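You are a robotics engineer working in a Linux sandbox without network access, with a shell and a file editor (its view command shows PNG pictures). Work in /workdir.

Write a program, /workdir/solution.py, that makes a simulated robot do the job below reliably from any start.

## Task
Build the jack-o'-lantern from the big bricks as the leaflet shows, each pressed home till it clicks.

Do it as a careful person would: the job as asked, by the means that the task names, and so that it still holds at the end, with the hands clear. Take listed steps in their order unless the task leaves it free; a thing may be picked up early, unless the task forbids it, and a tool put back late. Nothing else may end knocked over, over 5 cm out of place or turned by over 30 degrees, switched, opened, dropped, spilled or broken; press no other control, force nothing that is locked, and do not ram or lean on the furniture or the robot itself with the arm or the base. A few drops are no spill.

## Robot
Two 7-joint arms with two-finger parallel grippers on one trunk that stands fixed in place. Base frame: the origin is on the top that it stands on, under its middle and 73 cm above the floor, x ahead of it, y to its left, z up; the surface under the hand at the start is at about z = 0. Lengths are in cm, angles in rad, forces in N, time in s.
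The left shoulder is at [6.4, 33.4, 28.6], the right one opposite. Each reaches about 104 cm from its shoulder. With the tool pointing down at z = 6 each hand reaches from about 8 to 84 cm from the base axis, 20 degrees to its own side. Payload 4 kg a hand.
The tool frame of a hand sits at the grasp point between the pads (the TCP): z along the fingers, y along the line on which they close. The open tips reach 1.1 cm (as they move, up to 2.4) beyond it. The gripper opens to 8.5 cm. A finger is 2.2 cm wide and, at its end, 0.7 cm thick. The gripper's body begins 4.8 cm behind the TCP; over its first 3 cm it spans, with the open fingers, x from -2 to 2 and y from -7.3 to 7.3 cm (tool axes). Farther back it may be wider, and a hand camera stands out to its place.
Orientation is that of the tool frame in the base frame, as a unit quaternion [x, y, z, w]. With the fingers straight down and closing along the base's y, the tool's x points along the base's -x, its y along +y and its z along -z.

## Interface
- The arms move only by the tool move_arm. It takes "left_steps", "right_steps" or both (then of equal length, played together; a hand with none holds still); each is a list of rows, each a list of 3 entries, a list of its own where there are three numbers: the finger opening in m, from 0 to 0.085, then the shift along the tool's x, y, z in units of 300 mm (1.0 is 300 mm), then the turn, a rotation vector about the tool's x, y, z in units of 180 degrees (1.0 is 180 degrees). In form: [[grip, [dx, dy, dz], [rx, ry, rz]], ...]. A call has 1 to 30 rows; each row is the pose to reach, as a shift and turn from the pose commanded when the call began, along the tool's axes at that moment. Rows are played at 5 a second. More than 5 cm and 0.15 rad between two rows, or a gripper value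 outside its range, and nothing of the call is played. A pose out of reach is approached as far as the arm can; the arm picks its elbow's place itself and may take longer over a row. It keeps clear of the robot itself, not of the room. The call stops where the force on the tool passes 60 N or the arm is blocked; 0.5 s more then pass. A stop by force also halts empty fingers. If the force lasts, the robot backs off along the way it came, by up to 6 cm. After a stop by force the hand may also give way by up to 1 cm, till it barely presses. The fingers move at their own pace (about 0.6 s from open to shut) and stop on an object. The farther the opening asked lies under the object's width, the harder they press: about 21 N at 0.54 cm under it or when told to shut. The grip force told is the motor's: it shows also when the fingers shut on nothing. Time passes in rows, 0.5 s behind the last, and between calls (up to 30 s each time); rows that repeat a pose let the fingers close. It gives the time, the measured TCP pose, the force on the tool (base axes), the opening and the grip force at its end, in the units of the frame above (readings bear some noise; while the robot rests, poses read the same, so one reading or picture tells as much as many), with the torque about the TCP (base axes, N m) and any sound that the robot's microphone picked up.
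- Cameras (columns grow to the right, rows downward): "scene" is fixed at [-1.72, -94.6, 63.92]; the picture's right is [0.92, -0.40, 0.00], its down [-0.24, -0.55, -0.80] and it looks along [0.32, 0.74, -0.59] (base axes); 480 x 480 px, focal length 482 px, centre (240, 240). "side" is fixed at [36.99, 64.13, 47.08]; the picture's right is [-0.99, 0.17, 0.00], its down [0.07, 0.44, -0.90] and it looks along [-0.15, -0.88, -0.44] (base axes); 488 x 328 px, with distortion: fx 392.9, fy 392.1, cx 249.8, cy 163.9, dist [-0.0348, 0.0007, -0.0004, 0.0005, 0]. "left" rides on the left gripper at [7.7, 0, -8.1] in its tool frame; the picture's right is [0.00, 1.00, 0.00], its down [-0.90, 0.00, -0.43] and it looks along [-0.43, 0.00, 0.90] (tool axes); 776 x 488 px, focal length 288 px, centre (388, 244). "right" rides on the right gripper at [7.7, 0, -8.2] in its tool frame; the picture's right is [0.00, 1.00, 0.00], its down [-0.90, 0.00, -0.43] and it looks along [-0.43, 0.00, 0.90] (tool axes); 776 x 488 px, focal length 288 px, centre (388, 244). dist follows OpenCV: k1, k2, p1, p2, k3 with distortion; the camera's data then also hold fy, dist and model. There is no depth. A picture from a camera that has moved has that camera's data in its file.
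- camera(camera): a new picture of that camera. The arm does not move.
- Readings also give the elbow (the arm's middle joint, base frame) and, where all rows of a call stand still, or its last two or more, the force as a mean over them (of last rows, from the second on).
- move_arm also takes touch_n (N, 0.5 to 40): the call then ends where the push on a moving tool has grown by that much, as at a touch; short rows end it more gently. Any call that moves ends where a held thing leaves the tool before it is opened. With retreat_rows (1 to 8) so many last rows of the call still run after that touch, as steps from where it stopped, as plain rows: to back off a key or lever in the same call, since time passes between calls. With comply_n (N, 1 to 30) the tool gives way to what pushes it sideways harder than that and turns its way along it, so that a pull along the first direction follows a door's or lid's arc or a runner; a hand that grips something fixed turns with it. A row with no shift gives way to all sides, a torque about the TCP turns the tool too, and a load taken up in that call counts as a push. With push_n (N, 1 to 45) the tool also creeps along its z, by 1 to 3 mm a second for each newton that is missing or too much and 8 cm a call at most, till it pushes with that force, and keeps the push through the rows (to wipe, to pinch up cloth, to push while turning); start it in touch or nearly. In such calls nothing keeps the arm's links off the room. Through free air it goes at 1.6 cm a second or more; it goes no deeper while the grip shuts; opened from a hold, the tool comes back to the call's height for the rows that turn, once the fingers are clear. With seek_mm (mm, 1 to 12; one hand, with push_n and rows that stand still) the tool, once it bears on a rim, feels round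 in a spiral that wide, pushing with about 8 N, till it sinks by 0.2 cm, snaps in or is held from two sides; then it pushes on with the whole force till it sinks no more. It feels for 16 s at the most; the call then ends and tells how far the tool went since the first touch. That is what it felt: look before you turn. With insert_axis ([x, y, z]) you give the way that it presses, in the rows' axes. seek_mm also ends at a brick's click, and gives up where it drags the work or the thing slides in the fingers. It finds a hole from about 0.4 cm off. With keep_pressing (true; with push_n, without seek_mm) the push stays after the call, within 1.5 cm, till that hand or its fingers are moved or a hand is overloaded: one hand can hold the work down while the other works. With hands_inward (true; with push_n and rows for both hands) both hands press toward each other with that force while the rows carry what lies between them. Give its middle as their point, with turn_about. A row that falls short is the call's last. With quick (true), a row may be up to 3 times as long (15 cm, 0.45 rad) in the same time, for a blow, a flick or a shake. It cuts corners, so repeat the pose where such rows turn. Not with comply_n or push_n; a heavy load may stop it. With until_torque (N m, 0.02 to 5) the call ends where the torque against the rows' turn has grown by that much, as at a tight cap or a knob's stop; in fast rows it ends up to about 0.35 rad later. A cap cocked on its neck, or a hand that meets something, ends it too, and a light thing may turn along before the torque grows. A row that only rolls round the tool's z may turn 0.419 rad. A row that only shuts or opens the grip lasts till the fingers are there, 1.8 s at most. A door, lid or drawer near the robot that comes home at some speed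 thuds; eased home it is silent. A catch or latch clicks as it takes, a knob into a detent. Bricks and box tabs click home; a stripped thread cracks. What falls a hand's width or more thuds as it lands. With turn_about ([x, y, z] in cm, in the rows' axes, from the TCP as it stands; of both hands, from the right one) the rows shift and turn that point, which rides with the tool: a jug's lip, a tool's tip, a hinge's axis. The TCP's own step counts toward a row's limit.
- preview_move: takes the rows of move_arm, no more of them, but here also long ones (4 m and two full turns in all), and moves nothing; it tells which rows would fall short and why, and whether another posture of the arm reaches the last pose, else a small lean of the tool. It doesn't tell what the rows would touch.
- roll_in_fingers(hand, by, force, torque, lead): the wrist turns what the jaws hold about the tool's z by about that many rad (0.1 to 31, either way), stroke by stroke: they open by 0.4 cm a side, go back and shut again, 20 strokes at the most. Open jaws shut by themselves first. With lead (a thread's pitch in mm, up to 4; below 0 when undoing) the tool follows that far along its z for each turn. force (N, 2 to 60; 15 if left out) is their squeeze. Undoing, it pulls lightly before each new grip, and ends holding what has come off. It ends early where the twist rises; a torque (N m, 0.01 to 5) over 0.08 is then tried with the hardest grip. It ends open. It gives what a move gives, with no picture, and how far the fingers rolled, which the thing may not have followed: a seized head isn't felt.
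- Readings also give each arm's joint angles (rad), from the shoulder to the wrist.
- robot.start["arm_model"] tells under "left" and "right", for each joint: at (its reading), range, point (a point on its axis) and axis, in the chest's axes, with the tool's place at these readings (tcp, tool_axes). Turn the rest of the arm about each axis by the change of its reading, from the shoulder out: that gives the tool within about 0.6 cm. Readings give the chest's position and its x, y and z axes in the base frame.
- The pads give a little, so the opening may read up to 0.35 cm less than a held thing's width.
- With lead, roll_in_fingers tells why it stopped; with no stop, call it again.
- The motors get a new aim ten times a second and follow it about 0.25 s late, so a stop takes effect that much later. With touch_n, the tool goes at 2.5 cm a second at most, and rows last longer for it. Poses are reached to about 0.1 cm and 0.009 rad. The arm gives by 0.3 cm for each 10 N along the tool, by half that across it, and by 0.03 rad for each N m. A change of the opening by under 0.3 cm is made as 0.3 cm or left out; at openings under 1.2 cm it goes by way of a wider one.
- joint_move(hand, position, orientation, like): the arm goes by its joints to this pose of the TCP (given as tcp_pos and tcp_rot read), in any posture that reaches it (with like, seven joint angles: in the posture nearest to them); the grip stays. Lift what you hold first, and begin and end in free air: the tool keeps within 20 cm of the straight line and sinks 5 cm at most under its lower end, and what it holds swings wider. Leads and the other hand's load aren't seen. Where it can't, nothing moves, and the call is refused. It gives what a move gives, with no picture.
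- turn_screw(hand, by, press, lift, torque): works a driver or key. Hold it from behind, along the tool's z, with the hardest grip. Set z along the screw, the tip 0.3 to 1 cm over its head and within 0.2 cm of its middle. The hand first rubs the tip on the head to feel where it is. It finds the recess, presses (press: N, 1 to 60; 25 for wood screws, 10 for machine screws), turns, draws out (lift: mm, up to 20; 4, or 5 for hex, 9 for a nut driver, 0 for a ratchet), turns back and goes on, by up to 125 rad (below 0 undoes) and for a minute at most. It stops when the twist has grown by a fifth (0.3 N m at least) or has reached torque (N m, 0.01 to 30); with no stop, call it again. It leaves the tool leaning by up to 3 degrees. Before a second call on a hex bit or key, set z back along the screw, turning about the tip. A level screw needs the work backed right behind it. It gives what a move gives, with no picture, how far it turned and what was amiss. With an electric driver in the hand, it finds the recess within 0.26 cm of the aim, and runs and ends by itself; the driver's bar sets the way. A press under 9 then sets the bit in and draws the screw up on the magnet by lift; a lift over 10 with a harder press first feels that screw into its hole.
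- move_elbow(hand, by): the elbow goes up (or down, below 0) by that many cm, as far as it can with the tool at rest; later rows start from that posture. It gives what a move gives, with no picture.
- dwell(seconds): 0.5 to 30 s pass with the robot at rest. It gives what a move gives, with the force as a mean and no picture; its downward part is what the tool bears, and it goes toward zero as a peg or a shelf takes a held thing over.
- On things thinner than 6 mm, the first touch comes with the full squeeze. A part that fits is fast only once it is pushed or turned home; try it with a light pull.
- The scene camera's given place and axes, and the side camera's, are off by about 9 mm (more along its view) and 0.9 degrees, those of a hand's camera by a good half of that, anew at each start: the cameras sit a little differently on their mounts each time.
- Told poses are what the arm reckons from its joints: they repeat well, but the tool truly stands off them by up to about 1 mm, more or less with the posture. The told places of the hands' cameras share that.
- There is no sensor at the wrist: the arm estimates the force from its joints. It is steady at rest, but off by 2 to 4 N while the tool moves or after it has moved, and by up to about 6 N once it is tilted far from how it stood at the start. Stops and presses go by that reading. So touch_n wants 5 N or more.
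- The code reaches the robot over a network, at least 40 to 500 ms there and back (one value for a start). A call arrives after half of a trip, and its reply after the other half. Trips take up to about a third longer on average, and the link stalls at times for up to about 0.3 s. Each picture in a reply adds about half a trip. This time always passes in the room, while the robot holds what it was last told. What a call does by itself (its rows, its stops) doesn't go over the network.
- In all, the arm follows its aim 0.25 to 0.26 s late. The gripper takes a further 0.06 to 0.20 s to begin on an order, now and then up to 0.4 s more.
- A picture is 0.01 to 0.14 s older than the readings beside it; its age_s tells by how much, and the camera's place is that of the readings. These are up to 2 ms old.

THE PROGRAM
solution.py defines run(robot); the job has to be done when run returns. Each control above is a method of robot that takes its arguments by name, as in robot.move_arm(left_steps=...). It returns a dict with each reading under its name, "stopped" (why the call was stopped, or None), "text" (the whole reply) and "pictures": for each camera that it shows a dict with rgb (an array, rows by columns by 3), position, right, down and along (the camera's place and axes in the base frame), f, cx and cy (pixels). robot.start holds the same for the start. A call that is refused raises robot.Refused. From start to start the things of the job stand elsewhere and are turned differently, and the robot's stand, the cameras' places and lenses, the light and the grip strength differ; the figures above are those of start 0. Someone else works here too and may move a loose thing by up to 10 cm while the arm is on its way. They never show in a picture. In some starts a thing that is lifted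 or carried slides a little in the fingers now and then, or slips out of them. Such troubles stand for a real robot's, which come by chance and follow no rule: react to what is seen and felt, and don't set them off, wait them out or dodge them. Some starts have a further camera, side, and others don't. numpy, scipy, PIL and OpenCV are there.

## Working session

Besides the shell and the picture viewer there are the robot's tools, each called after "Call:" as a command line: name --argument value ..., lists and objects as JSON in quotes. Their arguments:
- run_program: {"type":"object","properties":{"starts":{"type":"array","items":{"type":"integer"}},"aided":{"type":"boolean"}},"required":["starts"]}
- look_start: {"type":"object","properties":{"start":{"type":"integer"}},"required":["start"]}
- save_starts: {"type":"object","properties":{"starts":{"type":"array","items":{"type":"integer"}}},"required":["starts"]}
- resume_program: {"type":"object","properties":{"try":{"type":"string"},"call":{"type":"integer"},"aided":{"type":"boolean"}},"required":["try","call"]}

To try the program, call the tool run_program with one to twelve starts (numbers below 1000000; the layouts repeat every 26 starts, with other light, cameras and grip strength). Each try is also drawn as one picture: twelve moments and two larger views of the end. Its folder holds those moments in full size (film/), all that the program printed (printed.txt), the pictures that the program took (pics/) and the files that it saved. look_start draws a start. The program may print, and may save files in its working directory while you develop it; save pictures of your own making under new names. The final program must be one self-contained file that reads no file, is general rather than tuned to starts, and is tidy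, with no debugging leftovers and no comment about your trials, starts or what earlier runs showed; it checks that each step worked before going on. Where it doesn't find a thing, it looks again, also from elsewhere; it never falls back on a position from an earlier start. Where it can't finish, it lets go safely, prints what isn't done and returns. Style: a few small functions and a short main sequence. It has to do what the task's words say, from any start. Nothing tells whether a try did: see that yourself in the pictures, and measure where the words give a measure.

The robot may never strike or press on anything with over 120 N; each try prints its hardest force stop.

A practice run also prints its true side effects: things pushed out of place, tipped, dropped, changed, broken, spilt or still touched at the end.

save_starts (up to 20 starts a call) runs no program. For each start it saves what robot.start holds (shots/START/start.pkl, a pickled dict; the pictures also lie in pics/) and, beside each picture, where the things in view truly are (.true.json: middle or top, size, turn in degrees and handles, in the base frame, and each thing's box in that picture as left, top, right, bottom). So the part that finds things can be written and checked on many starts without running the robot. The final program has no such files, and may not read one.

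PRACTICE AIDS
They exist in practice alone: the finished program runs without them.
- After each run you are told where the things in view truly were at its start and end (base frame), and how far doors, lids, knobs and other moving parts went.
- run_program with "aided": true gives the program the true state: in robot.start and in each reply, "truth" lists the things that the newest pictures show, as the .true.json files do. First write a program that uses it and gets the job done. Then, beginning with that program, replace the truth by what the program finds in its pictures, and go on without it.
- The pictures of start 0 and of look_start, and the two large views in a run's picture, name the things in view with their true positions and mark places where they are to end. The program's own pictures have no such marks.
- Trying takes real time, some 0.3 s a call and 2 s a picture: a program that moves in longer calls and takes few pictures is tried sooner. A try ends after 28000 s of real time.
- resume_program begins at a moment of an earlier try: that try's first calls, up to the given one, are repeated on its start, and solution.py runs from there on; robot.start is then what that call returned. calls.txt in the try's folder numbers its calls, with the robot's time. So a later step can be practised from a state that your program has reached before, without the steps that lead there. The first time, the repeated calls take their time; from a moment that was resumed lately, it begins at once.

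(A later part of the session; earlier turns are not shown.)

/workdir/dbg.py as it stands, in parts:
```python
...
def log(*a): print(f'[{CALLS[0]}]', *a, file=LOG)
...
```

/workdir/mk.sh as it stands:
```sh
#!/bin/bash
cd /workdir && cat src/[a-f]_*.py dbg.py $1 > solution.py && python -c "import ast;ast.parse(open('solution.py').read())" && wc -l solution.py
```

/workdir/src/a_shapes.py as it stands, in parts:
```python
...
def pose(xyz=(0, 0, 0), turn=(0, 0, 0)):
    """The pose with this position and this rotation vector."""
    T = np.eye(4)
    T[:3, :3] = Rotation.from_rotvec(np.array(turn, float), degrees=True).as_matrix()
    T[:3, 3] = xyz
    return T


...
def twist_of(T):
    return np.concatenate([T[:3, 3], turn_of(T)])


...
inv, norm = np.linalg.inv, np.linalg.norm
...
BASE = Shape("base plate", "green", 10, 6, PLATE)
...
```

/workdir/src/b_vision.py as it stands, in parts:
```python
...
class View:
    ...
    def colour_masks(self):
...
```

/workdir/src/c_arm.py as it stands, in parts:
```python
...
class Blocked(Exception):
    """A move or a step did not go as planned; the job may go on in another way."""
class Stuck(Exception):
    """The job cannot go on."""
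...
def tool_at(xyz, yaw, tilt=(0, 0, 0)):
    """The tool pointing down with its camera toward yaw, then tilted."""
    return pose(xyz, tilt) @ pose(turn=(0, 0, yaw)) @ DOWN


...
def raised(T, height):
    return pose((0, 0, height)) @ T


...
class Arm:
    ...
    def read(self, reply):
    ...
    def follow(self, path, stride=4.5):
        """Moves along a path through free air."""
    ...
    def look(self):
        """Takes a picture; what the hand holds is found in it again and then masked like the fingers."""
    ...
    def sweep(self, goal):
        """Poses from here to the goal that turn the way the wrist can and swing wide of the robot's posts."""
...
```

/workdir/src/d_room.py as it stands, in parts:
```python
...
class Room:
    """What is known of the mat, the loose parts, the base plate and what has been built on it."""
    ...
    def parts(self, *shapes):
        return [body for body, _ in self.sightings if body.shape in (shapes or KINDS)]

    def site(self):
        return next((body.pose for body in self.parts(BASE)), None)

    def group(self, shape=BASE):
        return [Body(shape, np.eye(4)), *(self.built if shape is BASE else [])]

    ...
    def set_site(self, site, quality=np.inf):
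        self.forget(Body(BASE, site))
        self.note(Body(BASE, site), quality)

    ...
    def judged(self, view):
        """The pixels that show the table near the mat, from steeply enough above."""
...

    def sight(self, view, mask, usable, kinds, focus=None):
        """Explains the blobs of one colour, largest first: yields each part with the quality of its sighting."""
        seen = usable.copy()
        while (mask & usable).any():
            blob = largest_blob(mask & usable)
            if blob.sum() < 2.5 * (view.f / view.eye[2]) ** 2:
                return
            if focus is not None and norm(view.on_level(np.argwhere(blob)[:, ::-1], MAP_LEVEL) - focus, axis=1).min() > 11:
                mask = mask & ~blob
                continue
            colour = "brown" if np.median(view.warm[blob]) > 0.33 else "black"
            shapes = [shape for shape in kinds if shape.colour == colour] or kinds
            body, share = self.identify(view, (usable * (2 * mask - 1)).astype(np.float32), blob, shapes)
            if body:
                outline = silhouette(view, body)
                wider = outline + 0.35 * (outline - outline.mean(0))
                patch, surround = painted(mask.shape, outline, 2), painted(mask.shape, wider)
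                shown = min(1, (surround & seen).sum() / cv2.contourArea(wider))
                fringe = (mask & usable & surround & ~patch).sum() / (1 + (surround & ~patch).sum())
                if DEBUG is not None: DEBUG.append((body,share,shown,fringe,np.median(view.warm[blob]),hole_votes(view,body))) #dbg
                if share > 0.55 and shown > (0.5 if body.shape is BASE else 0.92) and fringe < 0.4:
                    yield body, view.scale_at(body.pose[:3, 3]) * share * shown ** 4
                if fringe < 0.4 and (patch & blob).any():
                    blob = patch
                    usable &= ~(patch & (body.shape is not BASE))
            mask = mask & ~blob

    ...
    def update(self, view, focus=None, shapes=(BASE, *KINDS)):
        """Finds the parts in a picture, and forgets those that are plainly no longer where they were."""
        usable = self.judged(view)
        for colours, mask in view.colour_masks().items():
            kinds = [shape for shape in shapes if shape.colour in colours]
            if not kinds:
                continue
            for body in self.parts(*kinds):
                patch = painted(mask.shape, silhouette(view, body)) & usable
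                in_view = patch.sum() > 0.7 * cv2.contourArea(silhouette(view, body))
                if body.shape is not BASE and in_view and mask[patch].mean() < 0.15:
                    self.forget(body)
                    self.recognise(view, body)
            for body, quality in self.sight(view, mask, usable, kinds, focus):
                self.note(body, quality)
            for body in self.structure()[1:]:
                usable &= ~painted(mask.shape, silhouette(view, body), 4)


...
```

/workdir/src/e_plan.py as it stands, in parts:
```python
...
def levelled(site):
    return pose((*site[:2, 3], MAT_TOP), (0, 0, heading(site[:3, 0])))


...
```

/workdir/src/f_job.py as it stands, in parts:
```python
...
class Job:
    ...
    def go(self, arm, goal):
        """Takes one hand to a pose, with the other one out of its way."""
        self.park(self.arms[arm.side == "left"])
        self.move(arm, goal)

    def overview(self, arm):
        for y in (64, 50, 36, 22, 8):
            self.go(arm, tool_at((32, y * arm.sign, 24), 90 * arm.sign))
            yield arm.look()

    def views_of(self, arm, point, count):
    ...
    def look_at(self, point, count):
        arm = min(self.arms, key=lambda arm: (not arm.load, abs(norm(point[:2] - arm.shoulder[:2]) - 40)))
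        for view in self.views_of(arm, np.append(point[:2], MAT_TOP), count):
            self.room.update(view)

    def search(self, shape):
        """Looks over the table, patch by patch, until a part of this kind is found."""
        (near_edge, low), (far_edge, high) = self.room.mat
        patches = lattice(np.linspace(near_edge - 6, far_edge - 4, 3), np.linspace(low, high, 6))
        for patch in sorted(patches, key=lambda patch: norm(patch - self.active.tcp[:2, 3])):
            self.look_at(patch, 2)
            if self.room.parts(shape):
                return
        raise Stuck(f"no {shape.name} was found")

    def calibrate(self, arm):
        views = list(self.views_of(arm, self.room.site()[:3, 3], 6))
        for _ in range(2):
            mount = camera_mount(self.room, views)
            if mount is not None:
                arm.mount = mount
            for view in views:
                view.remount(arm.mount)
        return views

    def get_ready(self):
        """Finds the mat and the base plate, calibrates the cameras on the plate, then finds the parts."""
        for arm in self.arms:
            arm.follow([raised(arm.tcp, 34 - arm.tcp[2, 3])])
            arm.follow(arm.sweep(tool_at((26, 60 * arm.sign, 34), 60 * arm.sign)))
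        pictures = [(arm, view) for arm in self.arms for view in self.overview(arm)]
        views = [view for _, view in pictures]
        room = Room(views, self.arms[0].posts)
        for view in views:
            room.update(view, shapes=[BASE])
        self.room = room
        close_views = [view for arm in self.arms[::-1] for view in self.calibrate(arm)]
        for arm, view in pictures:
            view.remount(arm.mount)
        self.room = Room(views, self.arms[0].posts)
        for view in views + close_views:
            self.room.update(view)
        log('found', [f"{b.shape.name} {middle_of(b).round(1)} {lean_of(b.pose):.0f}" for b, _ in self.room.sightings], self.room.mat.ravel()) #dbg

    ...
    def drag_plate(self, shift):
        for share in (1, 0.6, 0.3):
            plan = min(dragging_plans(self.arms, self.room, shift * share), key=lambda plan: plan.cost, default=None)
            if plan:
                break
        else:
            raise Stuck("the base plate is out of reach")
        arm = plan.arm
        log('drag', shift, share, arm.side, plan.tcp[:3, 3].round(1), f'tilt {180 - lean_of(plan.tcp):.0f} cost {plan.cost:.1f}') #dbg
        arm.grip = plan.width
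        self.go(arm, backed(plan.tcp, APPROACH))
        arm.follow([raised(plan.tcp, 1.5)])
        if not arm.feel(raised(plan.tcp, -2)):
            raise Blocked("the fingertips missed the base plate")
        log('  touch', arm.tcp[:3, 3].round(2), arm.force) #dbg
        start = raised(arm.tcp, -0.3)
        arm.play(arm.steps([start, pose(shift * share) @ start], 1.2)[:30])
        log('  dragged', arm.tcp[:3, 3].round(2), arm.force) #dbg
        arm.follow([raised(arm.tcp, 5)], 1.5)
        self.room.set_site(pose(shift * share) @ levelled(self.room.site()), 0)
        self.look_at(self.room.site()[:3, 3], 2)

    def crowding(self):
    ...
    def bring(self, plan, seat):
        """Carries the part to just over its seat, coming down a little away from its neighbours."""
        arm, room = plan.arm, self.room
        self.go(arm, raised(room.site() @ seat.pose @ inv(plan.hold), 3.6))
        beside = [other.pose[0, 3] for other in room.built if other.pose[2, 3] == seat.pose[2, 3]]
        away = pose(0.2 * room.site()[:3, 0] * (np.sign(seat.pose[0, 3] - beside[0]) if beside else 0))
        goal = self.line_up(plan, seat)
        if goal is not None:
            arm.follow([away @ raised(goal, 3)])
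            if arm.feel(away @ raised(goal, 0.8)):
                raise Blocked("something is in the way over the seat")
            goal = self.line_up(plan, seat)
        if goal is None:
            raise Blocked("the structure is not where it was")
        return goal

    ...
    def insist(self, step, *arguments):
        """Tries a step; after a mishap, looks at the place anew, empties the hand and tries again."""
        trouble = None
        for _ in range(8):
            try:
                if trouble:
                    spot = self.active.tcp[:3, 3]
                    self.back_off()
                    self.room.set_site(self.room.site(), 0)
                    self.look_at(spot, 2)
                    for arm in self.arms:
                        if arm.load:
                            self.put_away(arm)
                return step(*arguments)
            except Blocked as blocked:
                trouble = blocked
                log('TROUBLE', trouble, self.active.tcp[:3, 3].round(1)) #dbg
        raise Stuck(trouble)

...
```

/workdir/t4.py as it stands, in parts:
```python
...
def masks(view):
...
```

View /workdir/runs/025_start0/film.png

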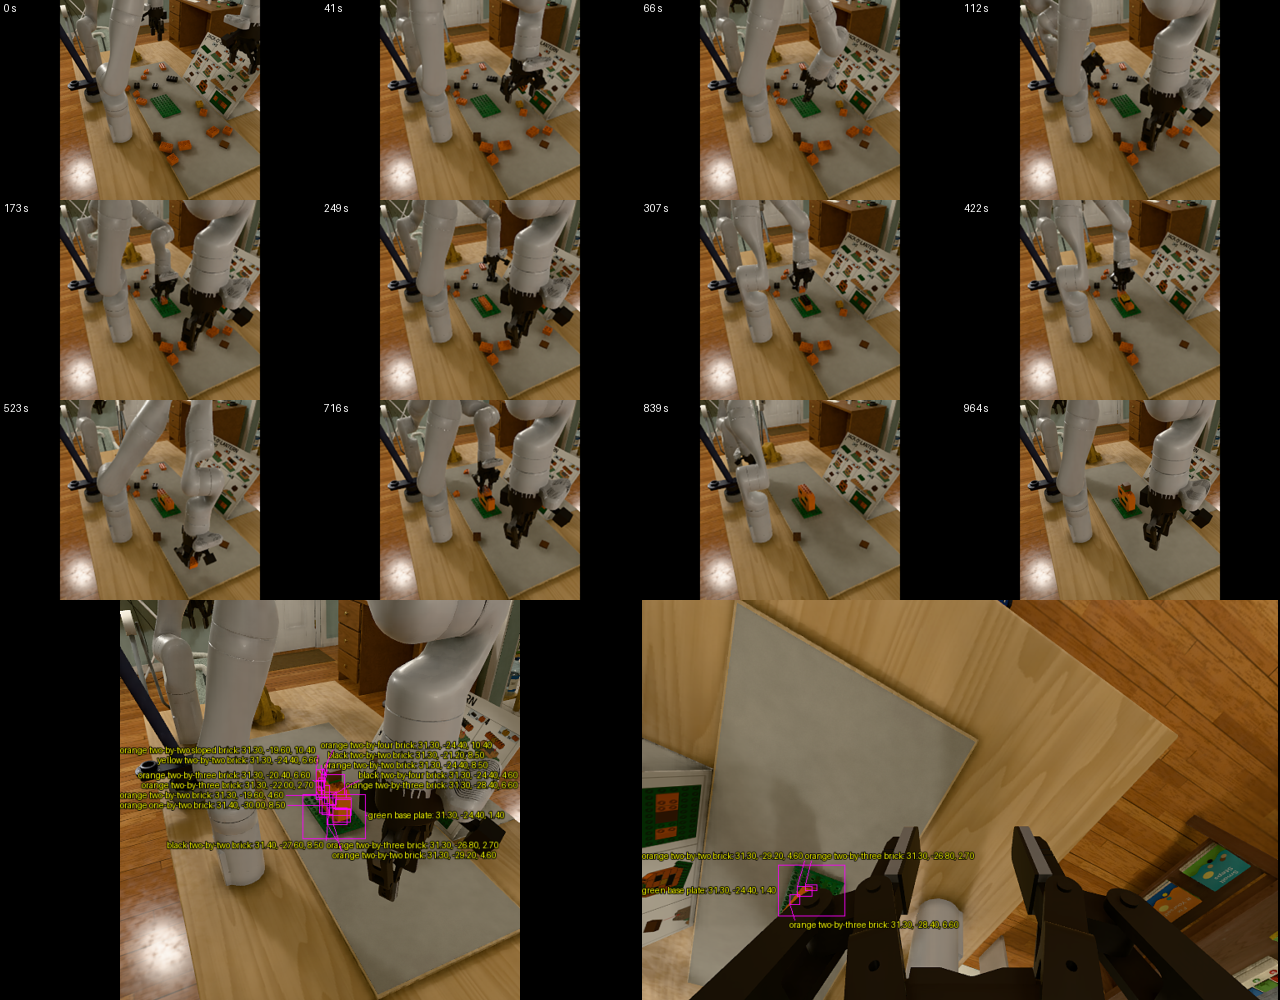

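```bash
cd /workdir; mkdir -p keep; cp -r src keep/src_025; python - <<'E'
p='src/d_room.py'; s=open(p).read()
s=s.replace('''    def sight(self, view, mask, usable, kinds, focus=None):''','''    def sight(self, view, mask, usable, kinds, focus=None, covered=False):''')
s=s.replace('''(usable * (2 * mask - 1)).astype(np.float32)''','''(usable * (2 * mask - 1 + (covered & ~mask))).astype(np.float32)''')
s=s.replace('''        usable = self.judged(view)
        for colours, mask in view.colour_masks().items():''','''        usable, masks = self.judged(view), view.colour_masks()
        bricks = np.any(list(masks.values()), axis=0)
        for colours, mask in masks.items():''')
s=s.replace('''in self.sight(view, mask, usable, kinds, focus):''','''in self.sight(view, mask, usable, kinds, focus, bricks & (BASE in kinds and bool(self.built))):''')
s=s.replace('''    def group(self, shape=BASE):''','''    def knows(self, shape):
        return any(body.shape is shape and quality > 0 for body, quality in self.sightings)

    def group(self, shape=BASE):''')
open(p,'w').write(s)

p='src/f_job.py'; s=open(p).read()
s=s.replace('''    def overview(self, arm):
        for y in (64, 50, 36, 22, 8):
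            self.go(arm, tool_at((32, y * arm.sign, 24), 90 * arm.sign))
            yield arm.look()
''','''    def overview(self, x):
        for arm, y in itertools.product(self.arms, (64, 50, 36, 22, 8)):
            self.go(arm, tool_at((x, y * arm.sign, 24), 90 * arm.sign))
            yield arm, arm.look()
''')
s=s.replace('''        for patch in sorted(patches, key=lambda patch: norm(patch - self.active.tcp[:2, 3])):
            self.look_at(patch, 2)
            if self.room.parts(shape):
                return
''','''        for patch in sorted(patches, key=lambda patch: norm(patch - self.active.tcp[:2, 3])):
            self.look_at(patch, 2)
            if self.room.knows(shape):
                return
''')
a=s.index('        pictures = [(arm, view) for arm'); b=s.index('        close_views =')
s=s[:a]+'''        pictures = []
        for x in (32, 38, 27):
            pictures += self.overview(x)
            views = [view for _, view in pictures]
            room = Room(views, self.arms[0].posts)
            for view in views:
                room.update(view, shapes=[BASE])
            if room.knows(BASE):
                break
        else:
            raise Stuck("the base plate was not found")
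        self.room = room
'''+s[b:]
s=s.replace('''    def calibrate(self, arm):''','''    def find_site(self):
        self.room.set_site(self.room.site(), 0)
        self.look_at(self.room.site()[:3, 3], 2)
        if not self.room.knows(BASE):
            self.search(BASE)

    def calibrate(self, arm):''')
s=s.replace('''        self.room.set_site(pose(shift * share) @ levelled(self.room.site()), 0)
        self.look_at(self.room.site()[:3, 3], 2)
''','''        self.room.set_site(pose(shift * share) @ levelled(self.room.site()))
        self.find_site()
''')
s=s.replace('''                    self.room.set_site(self.room.site(), 0)
                    self.look_at(spot, 2)
''','''                    self.look_at(spot, 2)
                    if not self.room.knows(BASE):
                        self.find_site()
''')
s=s.replace('''        if goal is None:
            raise Blocked("the structure is not where it was")''','''        if goal is None:
            room.set_site(room.site(), 0)
            raise Blocked("the structure is not where it was")''')
open(p,'w').write(s)
E
./mk.sh
```

```text
1445 solution.py
```

Call:
run_program --starts '[118,117,107,112]'

```text
start 118: the program crashed; ended at 105 s after 53 calls; force stops 0; side effects: none; picture: runs/026_start118/film.png
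truly, at the start (base frame, cm): green base plate middle [11.8, 16.0, 1.3], turned -88.0 degrees; orange two-by-three brick middle [11.7, -8.9, 1.8], turned 171.0 degrees; orange two-by-three brick middle [40.5, -13.4, 2.1], turned 48.0 degrees; orange two-by-two brick middle [14.1, -1.1, 2.1], turned -54.0 degrees; black two-by-four brick middle [32.2, 8.9, 2.1], turned -173.0 degrees; orange two-by-two brick middle [39.2, 14.9, 2.1], turned 48.0 degrees; orange two-by-three brick middle [17.1, 50.7, 2.1], turned 105.0 degrees; yellow two-by-two brick middle [41.1, 23.5, 2.1], turned -139.0 degrees; orange two-by-three brick middle [33.3, -12.7, 2.1], turned -34.0 degrees; orange one-by-two brick middle [15.5, 41.1, 2.1], turned -23.0 degrees; black two-by-two brick middle [19.1, 36.3, 2.1], turned 35.0 degrees; orange two-by-two brick middle [20.3, -9.6, 2.1], turned -24.0 degrees; black two-by-two brick middle [28.8, 67.3, 2.1], turned 23.0 degrees; orange one-by-two brick middle [19.0, 64.7, 2.1], turned -68.0 degrees; orange two-by-two sloped brick middle [16.7, 30.1, 2.1], turned 27.0 degrees; orange two-by-four brick middle [42.2, 45.7, 2.1], turned -103.0 degrees
truly, at the end (base frame, cm): green base plate middle [11.8, 16.0, 1.3], turned -88.0 degrees; orange two-by-three brick middle [11.7, -8.9, 1.8], turned 171.0 degrees; orange two-by-three brick middle [40.5, -13.4, 2.1], turned 48.0 degrees; orange two-by-two brick middle [14.1, -1.1, 2.1], turned -54.0 degrees; black two-by-four brick middle [32.2, 8.9, 2.1], turned -173.0 degrees; orange two-by-two brick middle [39.2, 14.9, 2.1], turned 48.0 degrees; orange two-by-three brick middle [17.1, 50.7, 2.1], turned 105.0 degrees; yellow two-by-two brick middle [41.1, 23.5, 2.1], turned -139.0 degrees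; orange two-by-three brick middle [33.3, -12.7, 2.1], turned -34.0 degrees; orange one-by-two brick middle [15.5, 41.1, 2.1], turned -23.0 degrees; black two-by-two brick middle [19.1, 36.3, 2.1], turned 35.0 degrees; orange two-by-two brick middle [20.3, -9.6, 2.1], turned -24.0 degrees; black two-by-two brick middle [28.8, 67.3, 2.1], turned 23.0 degrees; orange one-by-two brick middle [19.0, 64.7, 2.1], turned -68.0 degrees; orange two-by-two sloped brick middle [16.7, 30.1, 2.1], turned 27.0 degrees; orange two-by-four brick middle [42.2, 45.7, 2.1], turned -103.0 degrees
Traceback (most recent call last):
  File "solution.py", line 1439, in run
    def run(robot): _run(Spy(robot))
                    ~~~~^^^^^^^^^^^^
  File "solution.py", line 1386, in run
    job.insist(job.prepare_site)
    ~~~~~~~~~~^^^^^^^^^^^^^^^^^^
  File "solution.py", line 1365, in insist
    return step(*arguments)
  File "solution.py", line 1234, in prepare_site
    self.drag_plate(shift)
    ~~~~~~~~~~~~~~~^^^^^^^
  File "solution.py", line 1198, in drag_plate
    plan = min(dragging_plans(self.arms, self.room, shift * share), key=lambda plan: plan.cost, default=None)
  File "solution.py", line 976, in dragging_plans
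    if depth < -1 or (abs(moved(inv(site), under)[:, :2]) > BASE.half - 1).any():
                                                            ~~~~~~~~~~^~~
TypeError: unsupported operand type(s) for -: 'tuple' and 'int'

start 117: the program ran to its end; ended at 823 s after 388 calls; force stops 0; side effects: none; picture: runs/026_start117/film.png
truly, at the start (base frame, cm): green base plate middle [24.2, -1.5, 1.4], turned 102.0 degrees; orange two-by-three brick middle [27.0, -39.9, 2.1], turned 113.0 degrees; orange two-by-three brick middle [35.1, -37.0, 2.1], turned -139.0 degrees; orange two-by-two brick middle [29.5, -25.6, 2.1], turned -175.0 degrees; black two-by-four brick middle [41.9, 12.0, 2.1], turned 140.0 degrees; orange two-by-two brick middle [38.6, -1.6, 2.1], turned 81.0 degrees; orange two-by-three brick middle [14.5, 26.1, 2.1], turned 65.0 degrees; yellow two-by-two brick middle [40.5, 4.8, 2.1], turned 40.0 degrees; orange two-by-three brick middle [16.5, -25.3, 2.1], turned -127.0 degrees; orange one-by-two brick middle [12.0, 43.4, 1.7], turned 10.0 degrees; black two-by-two brick middle [14.9, 37.4, 2.1], turned -35.0 degrees; orange two-by-two brick middle [35.8, -30.4, 2.1], turned -87.0 degrees; black two-by-two brick middle [18.6, 15.8, 2.1], turned -57.0 degrees; orange one-by-two brick middle [10.7, 12.6, 0.8], turned -73.0 degrees; orange two-by-two sloped brick middle [29.4, 36.9, 2.1], turned -170.0 degrees; orange two-by-four brick middle [36.1, 43.2, 2.1], turned -62.0 degrees
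truly, at the end (base frame, cm): green base plate middle [24.1, -1.3, 1.4], turned 102.0 degrees; orange two-by-three brick middle [23.3, 2.6, 6.6], turned 102.0 degrees; orange two-by-three brick middle [24.6, -3.7, 2.7], turned 102.0 degrees; orange two-by-two brick middle [25.1, -6.0, 4.6], turned 102.0 degrees; black two-by-four brick middle [24.1, -1.3, 4.6], turned 102.0 degrees; orange two-by-two brick middle [23.2, 3.4, 4.6], turned 102.0 degrees; orange two-by-three brick middle [17.2, 28.7, 2.1], turned 60.0 degrees; yellow two-by-two brick middle [24.1, -1.3, 6.6], turned 12.0 degrees; orange two-by-three brick middle [23.7, 1.0, 2.7], turned 102.0 degrees; orange one-by-two brick middle [12.0, 43.4, 1.7], turned 10.0 degrees; black two-by-two brick middle [14.9, 37.4, 2.1], turned -35.0 degrees; orange two-by-two brick middle [35.8, -30.4, 2.1], turned -87.0 degrees; black two-by-two brick middle [18.6, 15.8, 2.1], turned -57.0 degrees; orange one-by-two brick middle [10.7, 12.6, 0.8], turned -73.0 degrees; orange two-by-two sloped brick middle [29.4, 36.9, 2.1], turned -170.0 degrees; orange two-by-four brick middle [36.1, 43.2, 2.1], turned -62.0 degrees
Not done, as the right hand did not get through: out of reach. Still to be built: orange 2x3, orange 2x2, black 2x2, black 2x2, orange 2x1, orange 2x1, orange 2x4, orange slope, orange slope, green 2x3 plate, brown 2x2, brown tile.

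start 107: the program crashed; ended at 108 s after 55 calls; force stops 0; side effects: none; picture: runs/026_start107/film.png
truly, at the start (base frame, cm): green base plate middle [18.5, -39.3, 1.4], turned -89.0 degrees; orange two-by-three brick middle [23.5, -21.0, 2.1], turned -162.0 degrees; orange two-by-three brick middle [35.1, -59.5, 2.1], turned -83.0 degrees; orange two-by-two brick middle [38.5, -65.4, 2.1], turned -105.0 degrees; black two-by-four brick middle [35.5, -12.5, 2.1], turned -134.0 degrees; orange two-by-two brick middle [41.5, -48.2, 2.1], turned -155.0 degrees; orange two-by-three brick middle [24.4, -12.4, 2.1], turned -92.0 degrees; yellow two-by-two brick middle [38.6, -25.6, 2.1], turned 143.0 degrees; orange two-by-three brick middle [41.4, -59.0, 2.1], turned -40.0 degrees; orange one-by-two brick middle [14.3, -14.3, 2.1], turned 115.0 degrees; black two-by-two brick middle [11.8, -4.9, 1.7], turned -179.0 degrees; orange two-by-two brick middle [27.2, -35.8, 2.1], turned 78.0 degrees; black two-by-two brick middle [11.9, 3.8, 1.8], turned -140.0 degrees; orange one-by-two brick middle [14.4, 12.2, 2.1], turned 51.0 degrees; orange two-by-two sloped brick middle [42.6, 7.8, 2.1], turned 141.0 degrees; orange two-by-four brick middle [33.7, 15.6, 2.1], turned 44.0 degrees
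truly, at the end (base frame, cm): green base plate middle [18.5, -39.3, 1.4], turned -89.0 degrees; orange two-by-three brick middle [23.5, -21.0, 2.1], turned -162.0 degrees; orange two-by-three brick middle [35.1, -59.5, 2.1], turned -83.0 degrees; orange two-by-two brick middle [38.5, -65.4, 2.1], turned -105.0 degrees; black two-by-four brick middle [35.5, -12.5, 2.1], turned -134.0 degrees; orange two-by-two brick middle [41.5, -48.2, 2.1], turned -155.0 degrees; orange two-by-three brick middle [24.4, -12.4, 2.1], turned -92.0 degrees; yellow two-by-two brick middle [38.6, -25.6, 2.1], turned 143.0 degrees; orange two-by-three brick middle [41.4, -59.0, 2.1], turned -40.0 degrees; orange one-by-two brick middle [14.3, -14.3, 2.1], turned 115.0 degrees; black two-by-two brick middle [11.8, -4.9, 1.7], turned -179.0 degrees; orange two-by-two brick middle [27.2, -35.8, 2.1], turned 78.0 degrees; black two-by-two brick middle [11.9, 3.8, 1.8], turned -140.0 degrees; orange one-by-two brick middle [14.4, 12.2, 2.1], turned 51.0 degrees; orange two-by-two sloped brick middle [42.6, 7.8, 2.1], turned 141.0 degrees; orange two-by-four brick middle [33.7, 15.6, 2.1], turned 44.0 degrees
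Traceback (most recent call last):
  File "solution.py", line 1439, in run
    def run(robot): _run(Spy(robot))
                    ~~~~^^^^^^^^^^^^
  File "solution.py", line 1386, in run
    job.insist(job.prepare_site)
    ~~~~~~~~~~^^^^^^^^^^^^^^^^^^
  File "solution.py", line 1365, in insist
    return step(*arguments)
  File "solution.py", line 1234, in prepare_site
    self.drag_plate(shift)
    ~~~~~~~~~~~~~~~^^^^^^^
  File "solution.py", line 1198, in drag_plate
    plan = min(dragging_plans(self.arms, self.room, shift * share), key=lambda plan: plan.cost, default=None)
  File "solution.py", line 976, in dragging_plans
    if depth < -1 or (abs(moved(inv(site), under)[:, :2]) > BASE.half - 1).any():
                                                            ~~~~~~~~~~^~~
TypeError: unsupported operand type(s) for -: 'tuple' and 'int'

start 112: the program ran to its end; ended at 1054 s after 578 calls; force stops 0; side effects: none; picture: runs/026_start112/film.png
truly, at the start (base frame, cm): green base plate middle [27.2, -14.3, 1.4], turned 2.0 degrees; orange two-by-three brick middle [39.7, -42.6, 2.1], turned 10.0 degrees; orange two-by-three brick middle [27.4, -27.6, 2.1], turned -69.0 degrees; orange two-by-two brick middle [36.0, -28.8, 2.1], turned 164.0 degrees; black two-by-four brick middle [39.6, 7.3, 2.1], turned 136.0 degrees; orange two-by-two brick middle [42.6, -6.8, 2.1], turned 58.0 degrees; orange two-by-three brick middle [29.6, 5.8, 2.1], turned 64.0 degrees; yellow two-by-two brick middle [38.4, -14.7, 2.1], turned -93.0 degrees; orange two-by-three brick middle [20.4, -28.2, 2.1], turned 66.0 degrees; orange one-by-two brick middle [24.4, 12.2, 2.1], turned 44.0 degrees; black two-by-two brick middle [38.0, 25.4, 2.1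], turned -137.0 degrees; orange two-by-two brick middle [26.3, -34.8, 2.1], turned -47.0 degrees; black two-by-two brick middle [27.0, 35.9, 2.1], turned 22.0 degrees; orange one-by-two brick middle [16.6, 26.5, 0.8], turned -84.0 degrees; orange two-by-two sloped brick middle [36.9, 41.5, 2.1], turned -7.0 degrees; orange two-by-four brick middle [48.2, 33.4, 2.1], turned -64.0 degrees
truly, at the end (base frame, cm): green base plate middle [27.3, -14.0, 1.4], turned 2.0 degrees; orange two-by-three brick middle [31.3, -13.8, 6.6], turned 2.0 degrees; orange two-by-three brick middle [29.7, -13.9, 2.7], turned 2.0 degrees; orange two-by-two brick middle [32.1, -13.8, 4.6], turned 92.0 degrees; black two-by-four brick middle [27.3, -14.0, 4.6], turned -178.0 degrees; orange two-by-two brick middle [22.5, -14.1, 4.6], turned -88.0 degrees; orange two-by-three brick middle [24.9, -14.0, 2.7], turned 2.0 degrees; yellow two-by-two brick middle [27.3, -14.0, 6.6], turned -88.0 degrees; orange two-by-three brick middle [23.3, -14.1, 6.6], turned -178.0 degrees; orange one-by-two brick middle [21.7, -14.2, 8.5], turned -88.0 degrees; black two-by-two brick middle [24.1, -14.1, 8.5], turned -178.0 degrees; orange two-by-two brick middle [27.3, -14.0, 8.5], turned -88.0 degrees; black two-by-two brick middle [30.5, -13.8, 8.5], turned 2.0 degrees; orange one-by-two brick middle [22.0, 25.6, 1.7], turned -90.0 degrees; orange two-by-two sloped brick middle [36.9, 41.5, 2.1], turned -7.0 degrees; orange two-by-four brick middle [48.2, 33.4, 2.1], turned -64.0 degrees
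Not done, as no orange 2x1 could be taken. Still to be built: orange 2x1, orange 2x4, orange slope, orange slope, green 2x3 plate, brown 2x2, brown tile.
```

```bash
cd /workdir; for d in $(ls -d runs/026*); do echo == $d; grep -v 'hold\|  site\|down (0, 0)\|push\|press\|came along' $d/log.txt | cut -c1-160; done
```

```text
== runs/026_start107
[40] mount [ 0.23 -0.23  0.16  0.06  0.25  0.06] 6 rms 0.21 level -0.8
[40] mount [ 0.23 -0.22  0.16  0.08  0.25  0.07] 6 rms 0.21 level -0.8
[55] mount [ 0.36 -0.03 -0.8   0.72 -0.26 -0.28] 6 rms 0.14 level -0.1
[55] mount [ 0.36 -0.03 -0.8   0.73 -0.27 -0.28] 6 rms 0.14 level -0.1
[55] found ['orange 2x4 [33.8 15.6  1.9] 0', 'orange 2x1 [14.5 12.4  1.9] 0', 'green 2x3 plate [ 21.1 -45.8   1.2] 0', 'orange 2x2 [ 38.6 -65.4   1.9] 0', 'oran
[55] site [ 18.6 -39.3   0.9] -90 0.4
== runs/026_start112
[41] mount [-0.21 -0.06  0.49 -0.12 -0.17 -0.23] 6 rms 0.19 level 0.4
[41] mount [-0.21 -0.06  0.49 -0.12 -0.17 -0.23] 6 rms 0.19 level 0.4
[56] mount [-0.39  0.55 -0.08 -0.   -0.04  0.27] 6 rms 0.3 level 0.3
[56] mount [-0.39  0.54 -0.09 -0.03 -0.07  0.32] 6 rms 0.3 level 0.3
[56] found ['orange slope [36.9 41.5  1.9] 0', 'orange slope [20.4 39.6  1.9] 0', 'black 2x2 [27.  35.9  1.9] 0', 'green 2x3 plate [20.8 33.6  1.2] 0', 'orange 
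[56] site [ 27.2 -14.3   0.9] 1 0.4
[58] take orange 2x3 [29.6  5.8  1.9] left  tilt 0 lean 0 cost 0.2
[73] BUILT 1
[75] take orange 2x3 [ 27.5 -27.6   1.8] left  tilt 0 lean 0 cost 0.1
[97] BUILT 2
[99] take black 2x4 [39.7  7.3  1.9] left  tilt 0 lean 0 cost 0.1
[102] TROUBLE the jaws did not close on the black 2x4 [39.7  7.4  3.9]
[111] take black 2x4 [35.4 10.5  1.9] left  tilt 0 lean 0 cost 0.1
[127]   down (-0.06, 0) [-0.01  0.01 -0.27  0.07  0.01 -0.19] -0.4 False
[140] BUILT 3
[142] take orange 2x2 [42.6 -6.8  1.9] left  tilt 0 lean 0 cost 0.1
[156] BUILT 4
[158] take orange 2x2 [ 36.1 -28.9   1.9] left  tilt 0 lean 0 cost 0.7
[162] STOPPED stopped in row 3 (left hand): the held thing left the tool; the commanded pose is now the measured one
[162] TROUBLE the left hand did not get through: stopped in row 3 (left hand): the held thing left the tool; the commanded pose is now the measured one [ 35.7 -
[173] take orange 2x2 [ 35.8 -28.9   1.9] right  tilt 0 lean 0 cost 0.8
[188] BUILT 5
[190] take yellow 2x2 [ 38.4 -14.7   1.9] right  tilt 0 lean 0 cost 0.3
[207]   down (-0.06, 0) [ 0.   -0.02 -0.21 -0.31 -0.39  0.04] 9.4 False
[212] BUILT 6
[216] take orange 2x3 [ 20.5 -28.2   1.9] left  tilt 0 lean 0 cost 0.1
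[238] BUILT 7
[243] take orange 2x3 [ 39.7 -42.6   1.9] right  tilt 0 lean 0 cost 0.3
[260]   down (-0.06, 0) [-0.01 -0.01 -0.34 -0.03 -0.02 -0.07] 11.4 False
[274] BUILT 8
[276] take orange 2x2 [ 26.3 -34.9   1.9] right move tilt 30 lean 0 cost 0.8
[284]   set down [ 22.16 -28.39   0.9 ] 0 False
[290] take orange 2x2 [ 22.2 -28.3   1.9] left  tilt 0 lean 0 cost 0.1
[306]   down (-0.06, 0) [ 0.    0.02 -0.2  -0.08  0.16 -0.31] 4.1 False
[310] BUILT 9
[312] take black 2x2 [37.9 25.4  1.9] left  tilt 0 lean 0 cost 0.5
[330] BUILT 10
[332] take black 2x2 [26.9 35.9  1.9] left move tilt 30 lean 0 cost 0.8
[340]   set down [26.14 25.66  0.95] 0 False
[346] take black 2x2 [26.3 25.7  1.9] right  tilt 0 lean 0 cost 0.1
[363]   down (-0.06, 0) [-0.02  0.01 -0.2  -0.37  0.1  -0.07] 7.5 False
[376] BUILT 11
[378] take orange 2x1 [24.4 12.2  1.9] right  tilt 0 lean 0 cost 0.8
[395]   down (-0.06, 0) [ 0.06 -0.02 -0.33 -0.07  0.44 -0.06] 9.0 False
[400]   down (0.06, 0) [-0.06  0.09 -0.29 -0.05 -0.25  0.25] 9.3 False
[405]   down (0, 0.06) [ 0.03  0.01 -0.33 -0.03 -0.19  0.3 ] 6.5 False
[410]   down (0, -0.06) [ 0.03  0.07 -0.31 -0.13 -0.1  -0.22] 8.7 False
[415]   down (-0.12, 0) [ 0.05  0.08 -0.33 -0.13 -0.06 -0.23] 10.6 False
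[420]   down (0.12, 0) [ 0.    0.01 -0.33  0.37 -0.05  0.21] 10.2 False
[429] BUILT 12
[432] take orange 2x1 [16.8 26.5  0.8] right move tilt 15 lean 90 cost 3.8
[440]   set down [23.05 25.61  1.71] 90 False
[444] take orange 2x1 [22.1 25.6  1.7] right move tilt 15 lean 90 cost 3.6
[452]   set down [23.11 25.65  1.64] 90 False
[456] take orange 2x1 [22.1 25.7  1.7] right move tilt 15 lean 90 cost 3.6
[464]   set down [23.12 25.58  1.7 ] 90 False
[468] take orange 2x1 [22.2 25.6  1.7] right move tilt 15 lean 90 cost 3.6
[476]   set down [23.04 25.61  1.62] 90 False
[480] take orange 2x1 [22.1 25.6  1.7] right move tilt 15 lean 90 cost 3.6
[488]   set down [23.03 25.52  1.68] 90 False
[492] take orange 2x1 [22.1 25.6  1.7] right move tilt 15 lean 90 cost 3.6
[500]   set down [23.06 25.59  1.61] 90 False
[504] take orange 2x1 [22.1 25.7  1.7] right move tilt 15 lean 90 cost 3.6
[512]   set down [23.1  25.59  1.64] 90 False
[516] take orange 2x1 [22.2 25.6  1.7] right move tilt 15 lean 90 cost 3.6
[524]   set down [23.04 25.6   1.68] 90 False
[528] take orange 2x1 [22.1 25.6  1.7] right move tilt 15 lean 90 cost 3.6
[536]   set down [23.07 25.58  1.69] 90 False
[540] take orange 2x1 [22.1 25.6  1.7] right move tilt 15 lean 90 cost 3.6
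[548]   set down [23.06 25.55  1.65] 90 False
[552] take orange 2x1 [22.1 25.5  1.7] right move tilt 15 lean 90 cost 3.6
[560]   set down [23.09 25.61  1.63] 90 False
[564] take orange 2x1 [22.2 25.7  1.7] right move tilt 15 lean 90 cost 3.6
[572]   set down [23.12 25.56  1.62] 90 False
== runs/026_start117
[40] mount [ 0.01 -0.09  0.63 -0.19  0.17 -0.08] 6 rms 0.18 level -0.0
[40] mount [ 0.01 -0.09  0.63 -0.19  0.17 -0.08] 6 rms 0.18 level -0.0
[55] mount [ 0.58 -0.28 -0.66 -0.04 -0.01  0.17] 6 rms 0.28 level -1.0
[55] mount [ 0.57 -0.27 -0.66 -0.03  0.    0.18] 6 rms 0.28 level -1.1
[55] found ['green 2x3 plate [21.2 45.5  1.2] 0', 'orange 2x4 [36.2 43.3  1.9] 0', 'orange slope [29.5 37.1  1.9] 0', 'orange 2x1 [12.  43.7  1.4] 21', 'black 2
[55] site [24.3 -1.4  0.9] -79 0.1
[57] take brown 2x2 [11.7  3.4  1.3] left move tilt 15 lean 20 cost 1.0
[65]   set down [27.1  18.63  0.95] 0 False
[69] take orange 2x3 [ 16.6 -25.2   1.8] left  tilt 0 lean 0 cost 0.3
[93] BUILT 1
[96] take orange 2x3 [ 35.  -37.    1.9] right  tilt 0 lean 0 cost 1.0
[121] BUILT 2
[123] take black 2x4 [41.9 12.   1.8] right  tilt 0 lean 0 cost 0.1
[147] BUILT 3
[149] take orange 2x2 [38.6 -1.6  1.9] right  tilt 0 lean 0 cost 0.1
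[163] BUILT 4
[168] take orange 2x2 [ 29.6 -25.6   1.8] left  tilt 0 lean 0 cost 0.1
[182] BUILT 5
[184] take yellow 2x2 [40.6  4.8  1.8] left  tilt 0 lean 0 cost 0.1
[201]   down (-0.06, 0) [-0.09 -0.02 -0.26  0.22 -0.07 -0.12] 6.2 False
[206] BUILT 6
[208] take orange 2x3 [ 27.  -39.9   1.9] left move tilt 15 lean 0 cost 0.8
[216]   set down [ 27.14 -25.39   0.86] 0 False
[220] take orange 2x3 [ 27.2 -25.4   1.8] left  tilt 0 lean 0 cost 0.1
[245] BUILT 7
[285] take orange 2x3 [14.5 26.1  1.9] right move tilt 15 lean 0 cost 0.8
[293]   set down [17.07 28.53  0.84] 0 False
[298] take orange 2x3 [17.2 28.7  1.8] right  tilt 0 lean 0 cost 1.5
[300] TROUBLE the right hand did not get through: out of reach [18.  29.2  9.3]
[310] take orange 2x3 [17.2 28.7  1.8] right  tilt 0 lean 0 cost 1.5
[312] TROUBLE the right hand did not get through: out of reach [18.  29.3  9.4]
[322] take orange 2x3 [17.2 28.7  1.8] right  tilt 0 lean 0 cost 0.8
[324] TROUBLE the right hand did not get through: out of reach [17.9 29.1  9.5]
[334] take orange 2x3 [17.2 28.7  1.8] right  tilt 0 lean 0 cost 1.5
[336] TROUBLE the right hand did not get through: out of reach [17.6 28.4  9.5]
[346] take orange 2x3 [17.2 28.7  1.8] right  tilt 0 lean 0 cost 1.5
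[348] TROUBLE the right hand did not get through: out of reach [18.  29.2  9.2]
[358] take orange 2x3 [17.2 28.7  1.8] right  tilt 0 lean 0 cost 1.5
[360] TROUBLE the right hand did not get through: out of reach [18.  29.1  9.4]
[370] take orange 2x3 [17.2 28.7  1.8] right  tilt 0 lean 0 cost 1.5
[372] TROUBLE the right hand did not get through: out of reach [17.9 29.2  9.2]
[382] take orange 2x3 [17.2 28.7  1.8] right  tilt 0 lean 0 cost 1.5
[384] TROUBLE the right hand did not get through: out of reach [18.  29.1  9.3]
== runs/026_start118
[39] mount [-0.36  0.21  0.99  0.02  0.43 -0.22] 6 rms 0.21 level 0.4
[39] mount [-0.35  0.21  0.99  0.03  0.41 -0.21] 6 rms 0.21 level 0.4
[53] mount [-0.47 -0.47  0.32  0.39 -0.37  0.07] 5 rms 0.36 level -0.6
[53] mount [-0.46 -0.22  0.38  0.88 -0.33 -0.14] 6 rms 0.36 level -1.4
[53] found ['orange 2x1 [19.1 64.8  1.9] 0', 'black 2x2 [28.9 67.1  1.4] 10', 'green 2x3 plate [42.3 57.9  1.2] 0', 'orange 2x3 [17.3 50.8  1.9] 0', 'orange 2x4
[53] site [12.  15.9  0.7] -89 8.2
```

```bash
cd /workdir; awk -F'[][]' '$2>=378 && $2<=429' runs/026_start112/log.txt | cut -c1-160; grep -c . runs/026_start112/calls.txt; awk -F'[][]' '$2>=245 && $2<=300' runs/026_start117/log.txt | cut -c1-160; grep found runs/026_start117/log.txt runs/026_start118/log.txt runs/026_start107/log.txt | cut -c1-1000
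```

```text
[378] take orange 2x1 [24.4 12.2  1.9] right  tilt 0 lean 0 cost 0.8
[383]   hold [ 0.13 -0.04 -0.05  0.01 -0.15  0.09] 0.89 55 3.15
[386]   hold [ 0.16  0.02 -0.07 -0.06 -0.01  0.01] 0.95 61 3.15
[386]   site [ 0.04 -0.05  0.05  0.01  0.05 -0.01] 0.87 483
[389]   hold [-0.04 -0.03  0.02 -0.05 -0.04  0.05] 0.95 59 3.15
[389]   site [ 0.01 -0.01  0.04  0.03  0.09 -0.04] 0.88 454
[390]   down (0, 0) [-0.03 -0.   -0.31 -0.11 -0.18 -0.05] 8.3 False
[391]   push 11 [-0.03 -0.   -0.31 -0.1  -0.3  -0.05] 11.7 False
[394]   hold [-0.01 -0.03  0.01 -0.04 -0.04  0.03] 0.94 58 3.15
[394]   site [0.   0.01 0.03 0.04 0.12 0.02] 0.88 455
[395]   down (-0.06, 0) [ 0.06 -0.02 -0.33 -0.07  0.44 -0.06] 9.0 False
[396]   push 11 [ 0.06 -0.02 -0.33 -0.07  0.21 -0.18] 9.5 False
[399]   hold [-0.01  0.06 -0.   -0.07  0.04 -0.03] 0.92 59 3.15
[399]   site [-0.02 -0.    0.03 -0.03  0.16 -0.06] 0.89 457
[400]   down (0.06, 0) [-0.06  0.09 -0.29 -0.05 -0.25  0.25] 9.3 False
[401]   push 11 [-0.06  0.09 -0.29 -0.05 -0.25  0.25] 9.4 False
[404]   hold [ 0.03 -0.01  0.01  0.03  0.04 -0.02] 0.94 60 3.15
[404]   site [0.03 0.02 0.03 0.02 0.14 0.02] 0.9 461
[405]   down (0, 0.06) [ 0.03  0.01 -0.33 -0.03 -0.19  0.3 ] 6.5 False
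[406]   push 11 [ 0.03  0.01 -0.33 -0.03 -0.31  0.3 ] 9.6 False
[409]   hold [ 0.   -0.01 -0.    0.01 -0.06  0.  ] 0.97 62 3.15
[409]   site [-0.02 -0.02  0.05  0.06  0.11  0.05] 0.88 459
[410]   down (0, -0.06) [ 0.03  0.07 -0.31 -0.13 -0.1  -0.22] 8.7 False
[411]   push 11 [ 0.04  0.07 -0.3  -0.12 -0.22 -0.11] 11.8 False
[414]   hold [ 0.02  0.    0.02  0.02  0.01 -0.02] 0.95 61 3.15
[414]   site [ 0.02  0.03  0.06  0.07  0.08 -0.03] 0.89 460
[415]   down (-0.12, 0) [ 0.05  0.08 -0.33 -0.13 -0.06 -0.23] 10.6 False
[416]   push 11 [ 0.05  0.08 -0.33 -0.13 -0.06 -0.23] 10.4 False
[419]   hold [-0.07 -0.04 -0.03  0.03  0.   -0.01] 0.94 58 3.15
[419]   site [-0.01 -0.03  0.02  0.03  0.08 -0.02] 0.89 456
[420]   down (0.12, 0) [ 0.    0.01 -0.33  0.37 -0.05  0.21] 10.2 False
[421]   push 11 [ 0.    0.01 -0.33  0.37 -0.05  0.21] 10.3 False
[424]   hold [ 0.    0.03 -0.   -0.04 -0.05 -0.02] 0.95 60 3.15
[424]   site [ 0.    0.03  0.04  0.05  0.12 -0.  ] 0.89 457
[425]   down (0, 0) [-0.07  0.01 -0.18 -0.27 -0.04 -0.12] 4.4 False
[426]   push 11 [-0.07  0.01  0.12 -0.15 -0.15 -0.12] 7.3 True
[429] BUILT 12
578
[245] BUILT 7
[285] take orange 2x3 [14.5 26.1  1.9] right move tilt 15 lean 0 cost 0.8
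[290]   hold [-0.04  0.08 -0.08  0.09  0.02 -0.14] 0.85 104 4.76
[292]   hold [-0.02 -0.01  0.02 -0.08  0.02 -0.  ] 0.86 105 4.76
[293]   set down [17.07 28.53  0.84] 0 False
[298] take orange 2x3 [17.2 28.7  1.8] right  tilt 0 lean 0 cost 1.5
[300] TROUBLE the right hand did not get through: out of reach [18.  29.2  9.3]
runs/026_start117/log.txt:[55] found ['green 2x3 plate [21.2 45.5  1.2] 0', 'orange 2x4 [36.2 43.3  1.9] 0', 'orange slope [29.5 37.1  1.9] 0', 'orange 2x1 [12.  43.7  1.4] 21', 'black 2x2 [15.  37.7  1.9] 0', 'orange slope [41.7 29.9  1.9] 0', 'orange 2x3 [ 27.  -39.8   1.9] 0', 'orange 2x3 [ 35.1 -37.    1.9] 0', 'brown tile [ 20.1 -34.1   1.2] 0', 'orange 2x2 [14.2 25.4  1.8] 0', 'orange 2x2 [ 35.7 -30.4   1.9] 0', 'brown 2x2 [11.8  3.5  1.3] 21', 'yellow 2x2 [40.6  4.7  1.9] 0', 'black 2x4 [42.  11.9  1.9] 0', 'orange 2x3 [ 16.5 -25.2   1.8] 0', 'orange 2x2 [ 29.4 -25.6   1.8] 0', 'black 2x2 [18.8 15.9  1.9] 0', 'base plate [24.3 -1.4  1.2] 0', 'orange 2x2 [38.6 -1.6  1.8] 0', 'orange 2x1 [11.2 12.8  0.8] 90'] [ 13.1  -44.4   46.9   47.65]
runs/026_start118/log.txt:[53] found ['orange 2x1 [19.1 64.8  1.9] 0', 'black 2x2 [28.9 67.1  1.4] 10', 'green 2x3 plate [42.3 57.9  1.2] 0', 'orange 2x3 [17.3 50.8  1.9] 0', 'orange 2x4 [42.4 45.7  1.9] 0', 'orange slope [28.7 44.7  1.9] 0', 'yellow 2x2 [41.2 23.4  1.9] 0', 'orange 2x3 [ 40.5 -13.4   1.9] 0', 'orange 2x3 [ 33.3 -12.7   1.9] 0', 'orange 2x2 [39.3 14.9  1.9] 0', 'orange 2x3 [11.8 -9.   1.5] 14', 'brown tile [32.3 -2.7  1.2] 0', 'black 2x4 [32.2  8.7  1.8] 0', 'base plate [11.9 15.9  1. ] 8', 'orange 2x2 [20.2 -9.8  1.9] 0', 'orange 2x2 [14.1 -1.2  1.9] 0', 'orange slope [16.8 30.   1.9] 0', 'orange 2x1 [15.6 41.   1.9] 0', 'black 2x2 [19.2 36.2  1.9] 0', 'brown 2x2 [3.  8.9 1. ] 0'] [ 13.35 -24.4   47.15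  67.65]
runs/026_start107/log.txt:[55] found ['orange 2x4 [33.8 15.6  1.9] 0', 'orange 2x1 [14.5 12.4  1.9] 0', 'green 2x3 plate [ 21.1 -45.8   1.2] 0', 'orange 2x2 [ 38.6 -65.4   1.9] 0', 'orange 2x3 [ 41.5 -59.    1.9] 0', 'orange 2x3 [ 35.2 -59.5   1.9] 0', 'green 2x3 plate [42.6 -2.5  1.2] 0', 'orange 2x3 [ 24.5 -12.4   1.9] 0', 'orange 2x1 [ 14.5 -14.3   1.9] 0', 'orange slope [21.6  2.1  1.9] 0', 'orange slope [42.7  7.9  1.9] 0', 'black 2x4 [ 35.6 -12.4   1.9] 0', 'black 2x2 [11.9 -4.9  1.3] 20', 'black 2x2 [12.   3.8  1.4] 17', 'brown tile [ 15.3 -60.2   1.2] 0', 'orange 2x3 [ 23.8 -21.    1.8] 0', 'orange 2x2 [ 41.7 -48.5   1.9] 0', 'yellow 2x2 [ 38.9 -25.7   1.9] 0', 'brown 2x2 [ 15.7 -28.    1.9] 0', 'base plate [ 18.6 -39.3   1.2] 0', 'orange 2x2 [ 27.3 -35.9   1.8] 0'] [ 13.1  -74.4   47.15  17.65]
```

```bash
cd /workdir; cat > st.py <<'E'
import sys,re,glob
import numpy as np
for d in sorted(sum([glob.glob(f'runs/{a}*') for a in sys.argv[1:]],[])):
    rows=[]; cur=None
    for l in open(d+'/log.txt'):
        m=re.search(r'take (.*?) \[.*\] (left|right)',l)
        if m: cur=dict(name=m[1],arm=m[2],tries=[],home=None)
        m=re.search(r'down \((.*?)\) \[(.*?)\]',l)
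        if m and cur: cur['tries'].append((eval(m[1]),np.fromstring(m[2],sep=' ')[:3]))
        m=re.search(r'push \S+ \[(.*?)\] (\S+) True',l)
        if m and cur: cur['home']=np.fromstring(m[1],sep=' ')[2]
        if 'BUILT' in l: rows.append(cur)
    print(d)
    for arm in ('left','right'):
        print(' ',arm,' '.join(f"{r['name'].split()[0][:2]}{r['name'].split()[1][-1]}:{len(r['tries'])}/{'-' if r['home'] is None else r['home']}" for r in rows if r['arm']==arm))
E
python st.py 025 026
cat > exp2.py <<'E'
def run(robot):
    job = Job(robot)
    rng = np.random.default_rng(0)
    for arm, xyz, yaw in [(job.arms[0], (30, 0, 14), 90), (job.arms[1], (28, -45, 14), -30)]:
        arm.follow(arm.sweep(tool_at(xyz, yaw)))
        base = tool_at(xyz, yaw)
        cmd = arm.aim
        def play(path):
            nonlocal cmd
            arm.aim = cmd
            arm.read(robot.move_arm(**{f"{arm.side}_steps": arm.rows(path)})); cmd = path[-1]
            log(twist_of(inv(base) @ cmd)[:3].round(2), 'off', twist_of(inv(cmd) @ arm.tcp)[:3].round(3))
        for rep in range(4):
            play([raised(base, 0.8)]*2)
            for k, h in enumerate((0.68, 0.56, 0.44, 0.32, 0.2)):
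                side = (0, 0) if rep < 2 or k < 2 else (0.06, 0.06) if rep == 2 else (-0.06, -0.06)
                play([raised(base, h) @ pose((*side, 0))])
            log('')
        arm.aim = cmd
        arm.follow([raised(base, 15)])
        arm.follow(arm.sweep(tool_at((26, 60 * arm.sign, 34), 60 * arm.sign)))
E
./mk.sh exp2.py
```

```text
runs/025_start0
  left or3:1/- bl4:1/- bl2:1/0.01 or1:1/0.01 or1:1/- or4:2/- ore:1/0.08
  right or3:1/0.05 or2:1/0.06 or2:1/0.14 ye2:1/0.06 or3:1/- or3:1/- or2:2/0.07 bl2:1/0.1 ore:2/0.12 gr3:1/0.04 br2:1/0.08 bre:1/0.09
runs/026_start107
  left 
  right 
runs/026_start112
  left or3:1/0.06 or3:1/- bl4:2/- or2:1/-0.01 or3:1/- or2:2/0.14 bl2:1/-
  right or2:1/0.02 ye2:2/0.09 or3:2/- bl2:2/- or1:8/0.12
runs/026_start117
  left or3:1/- or2:1/0.03 ye2:2/0.02 or3:1/-
  right or3:1/- bl4:1/- or2:1/0.07
runs/026_start118
  left 
  right 
1466 solution.py
```

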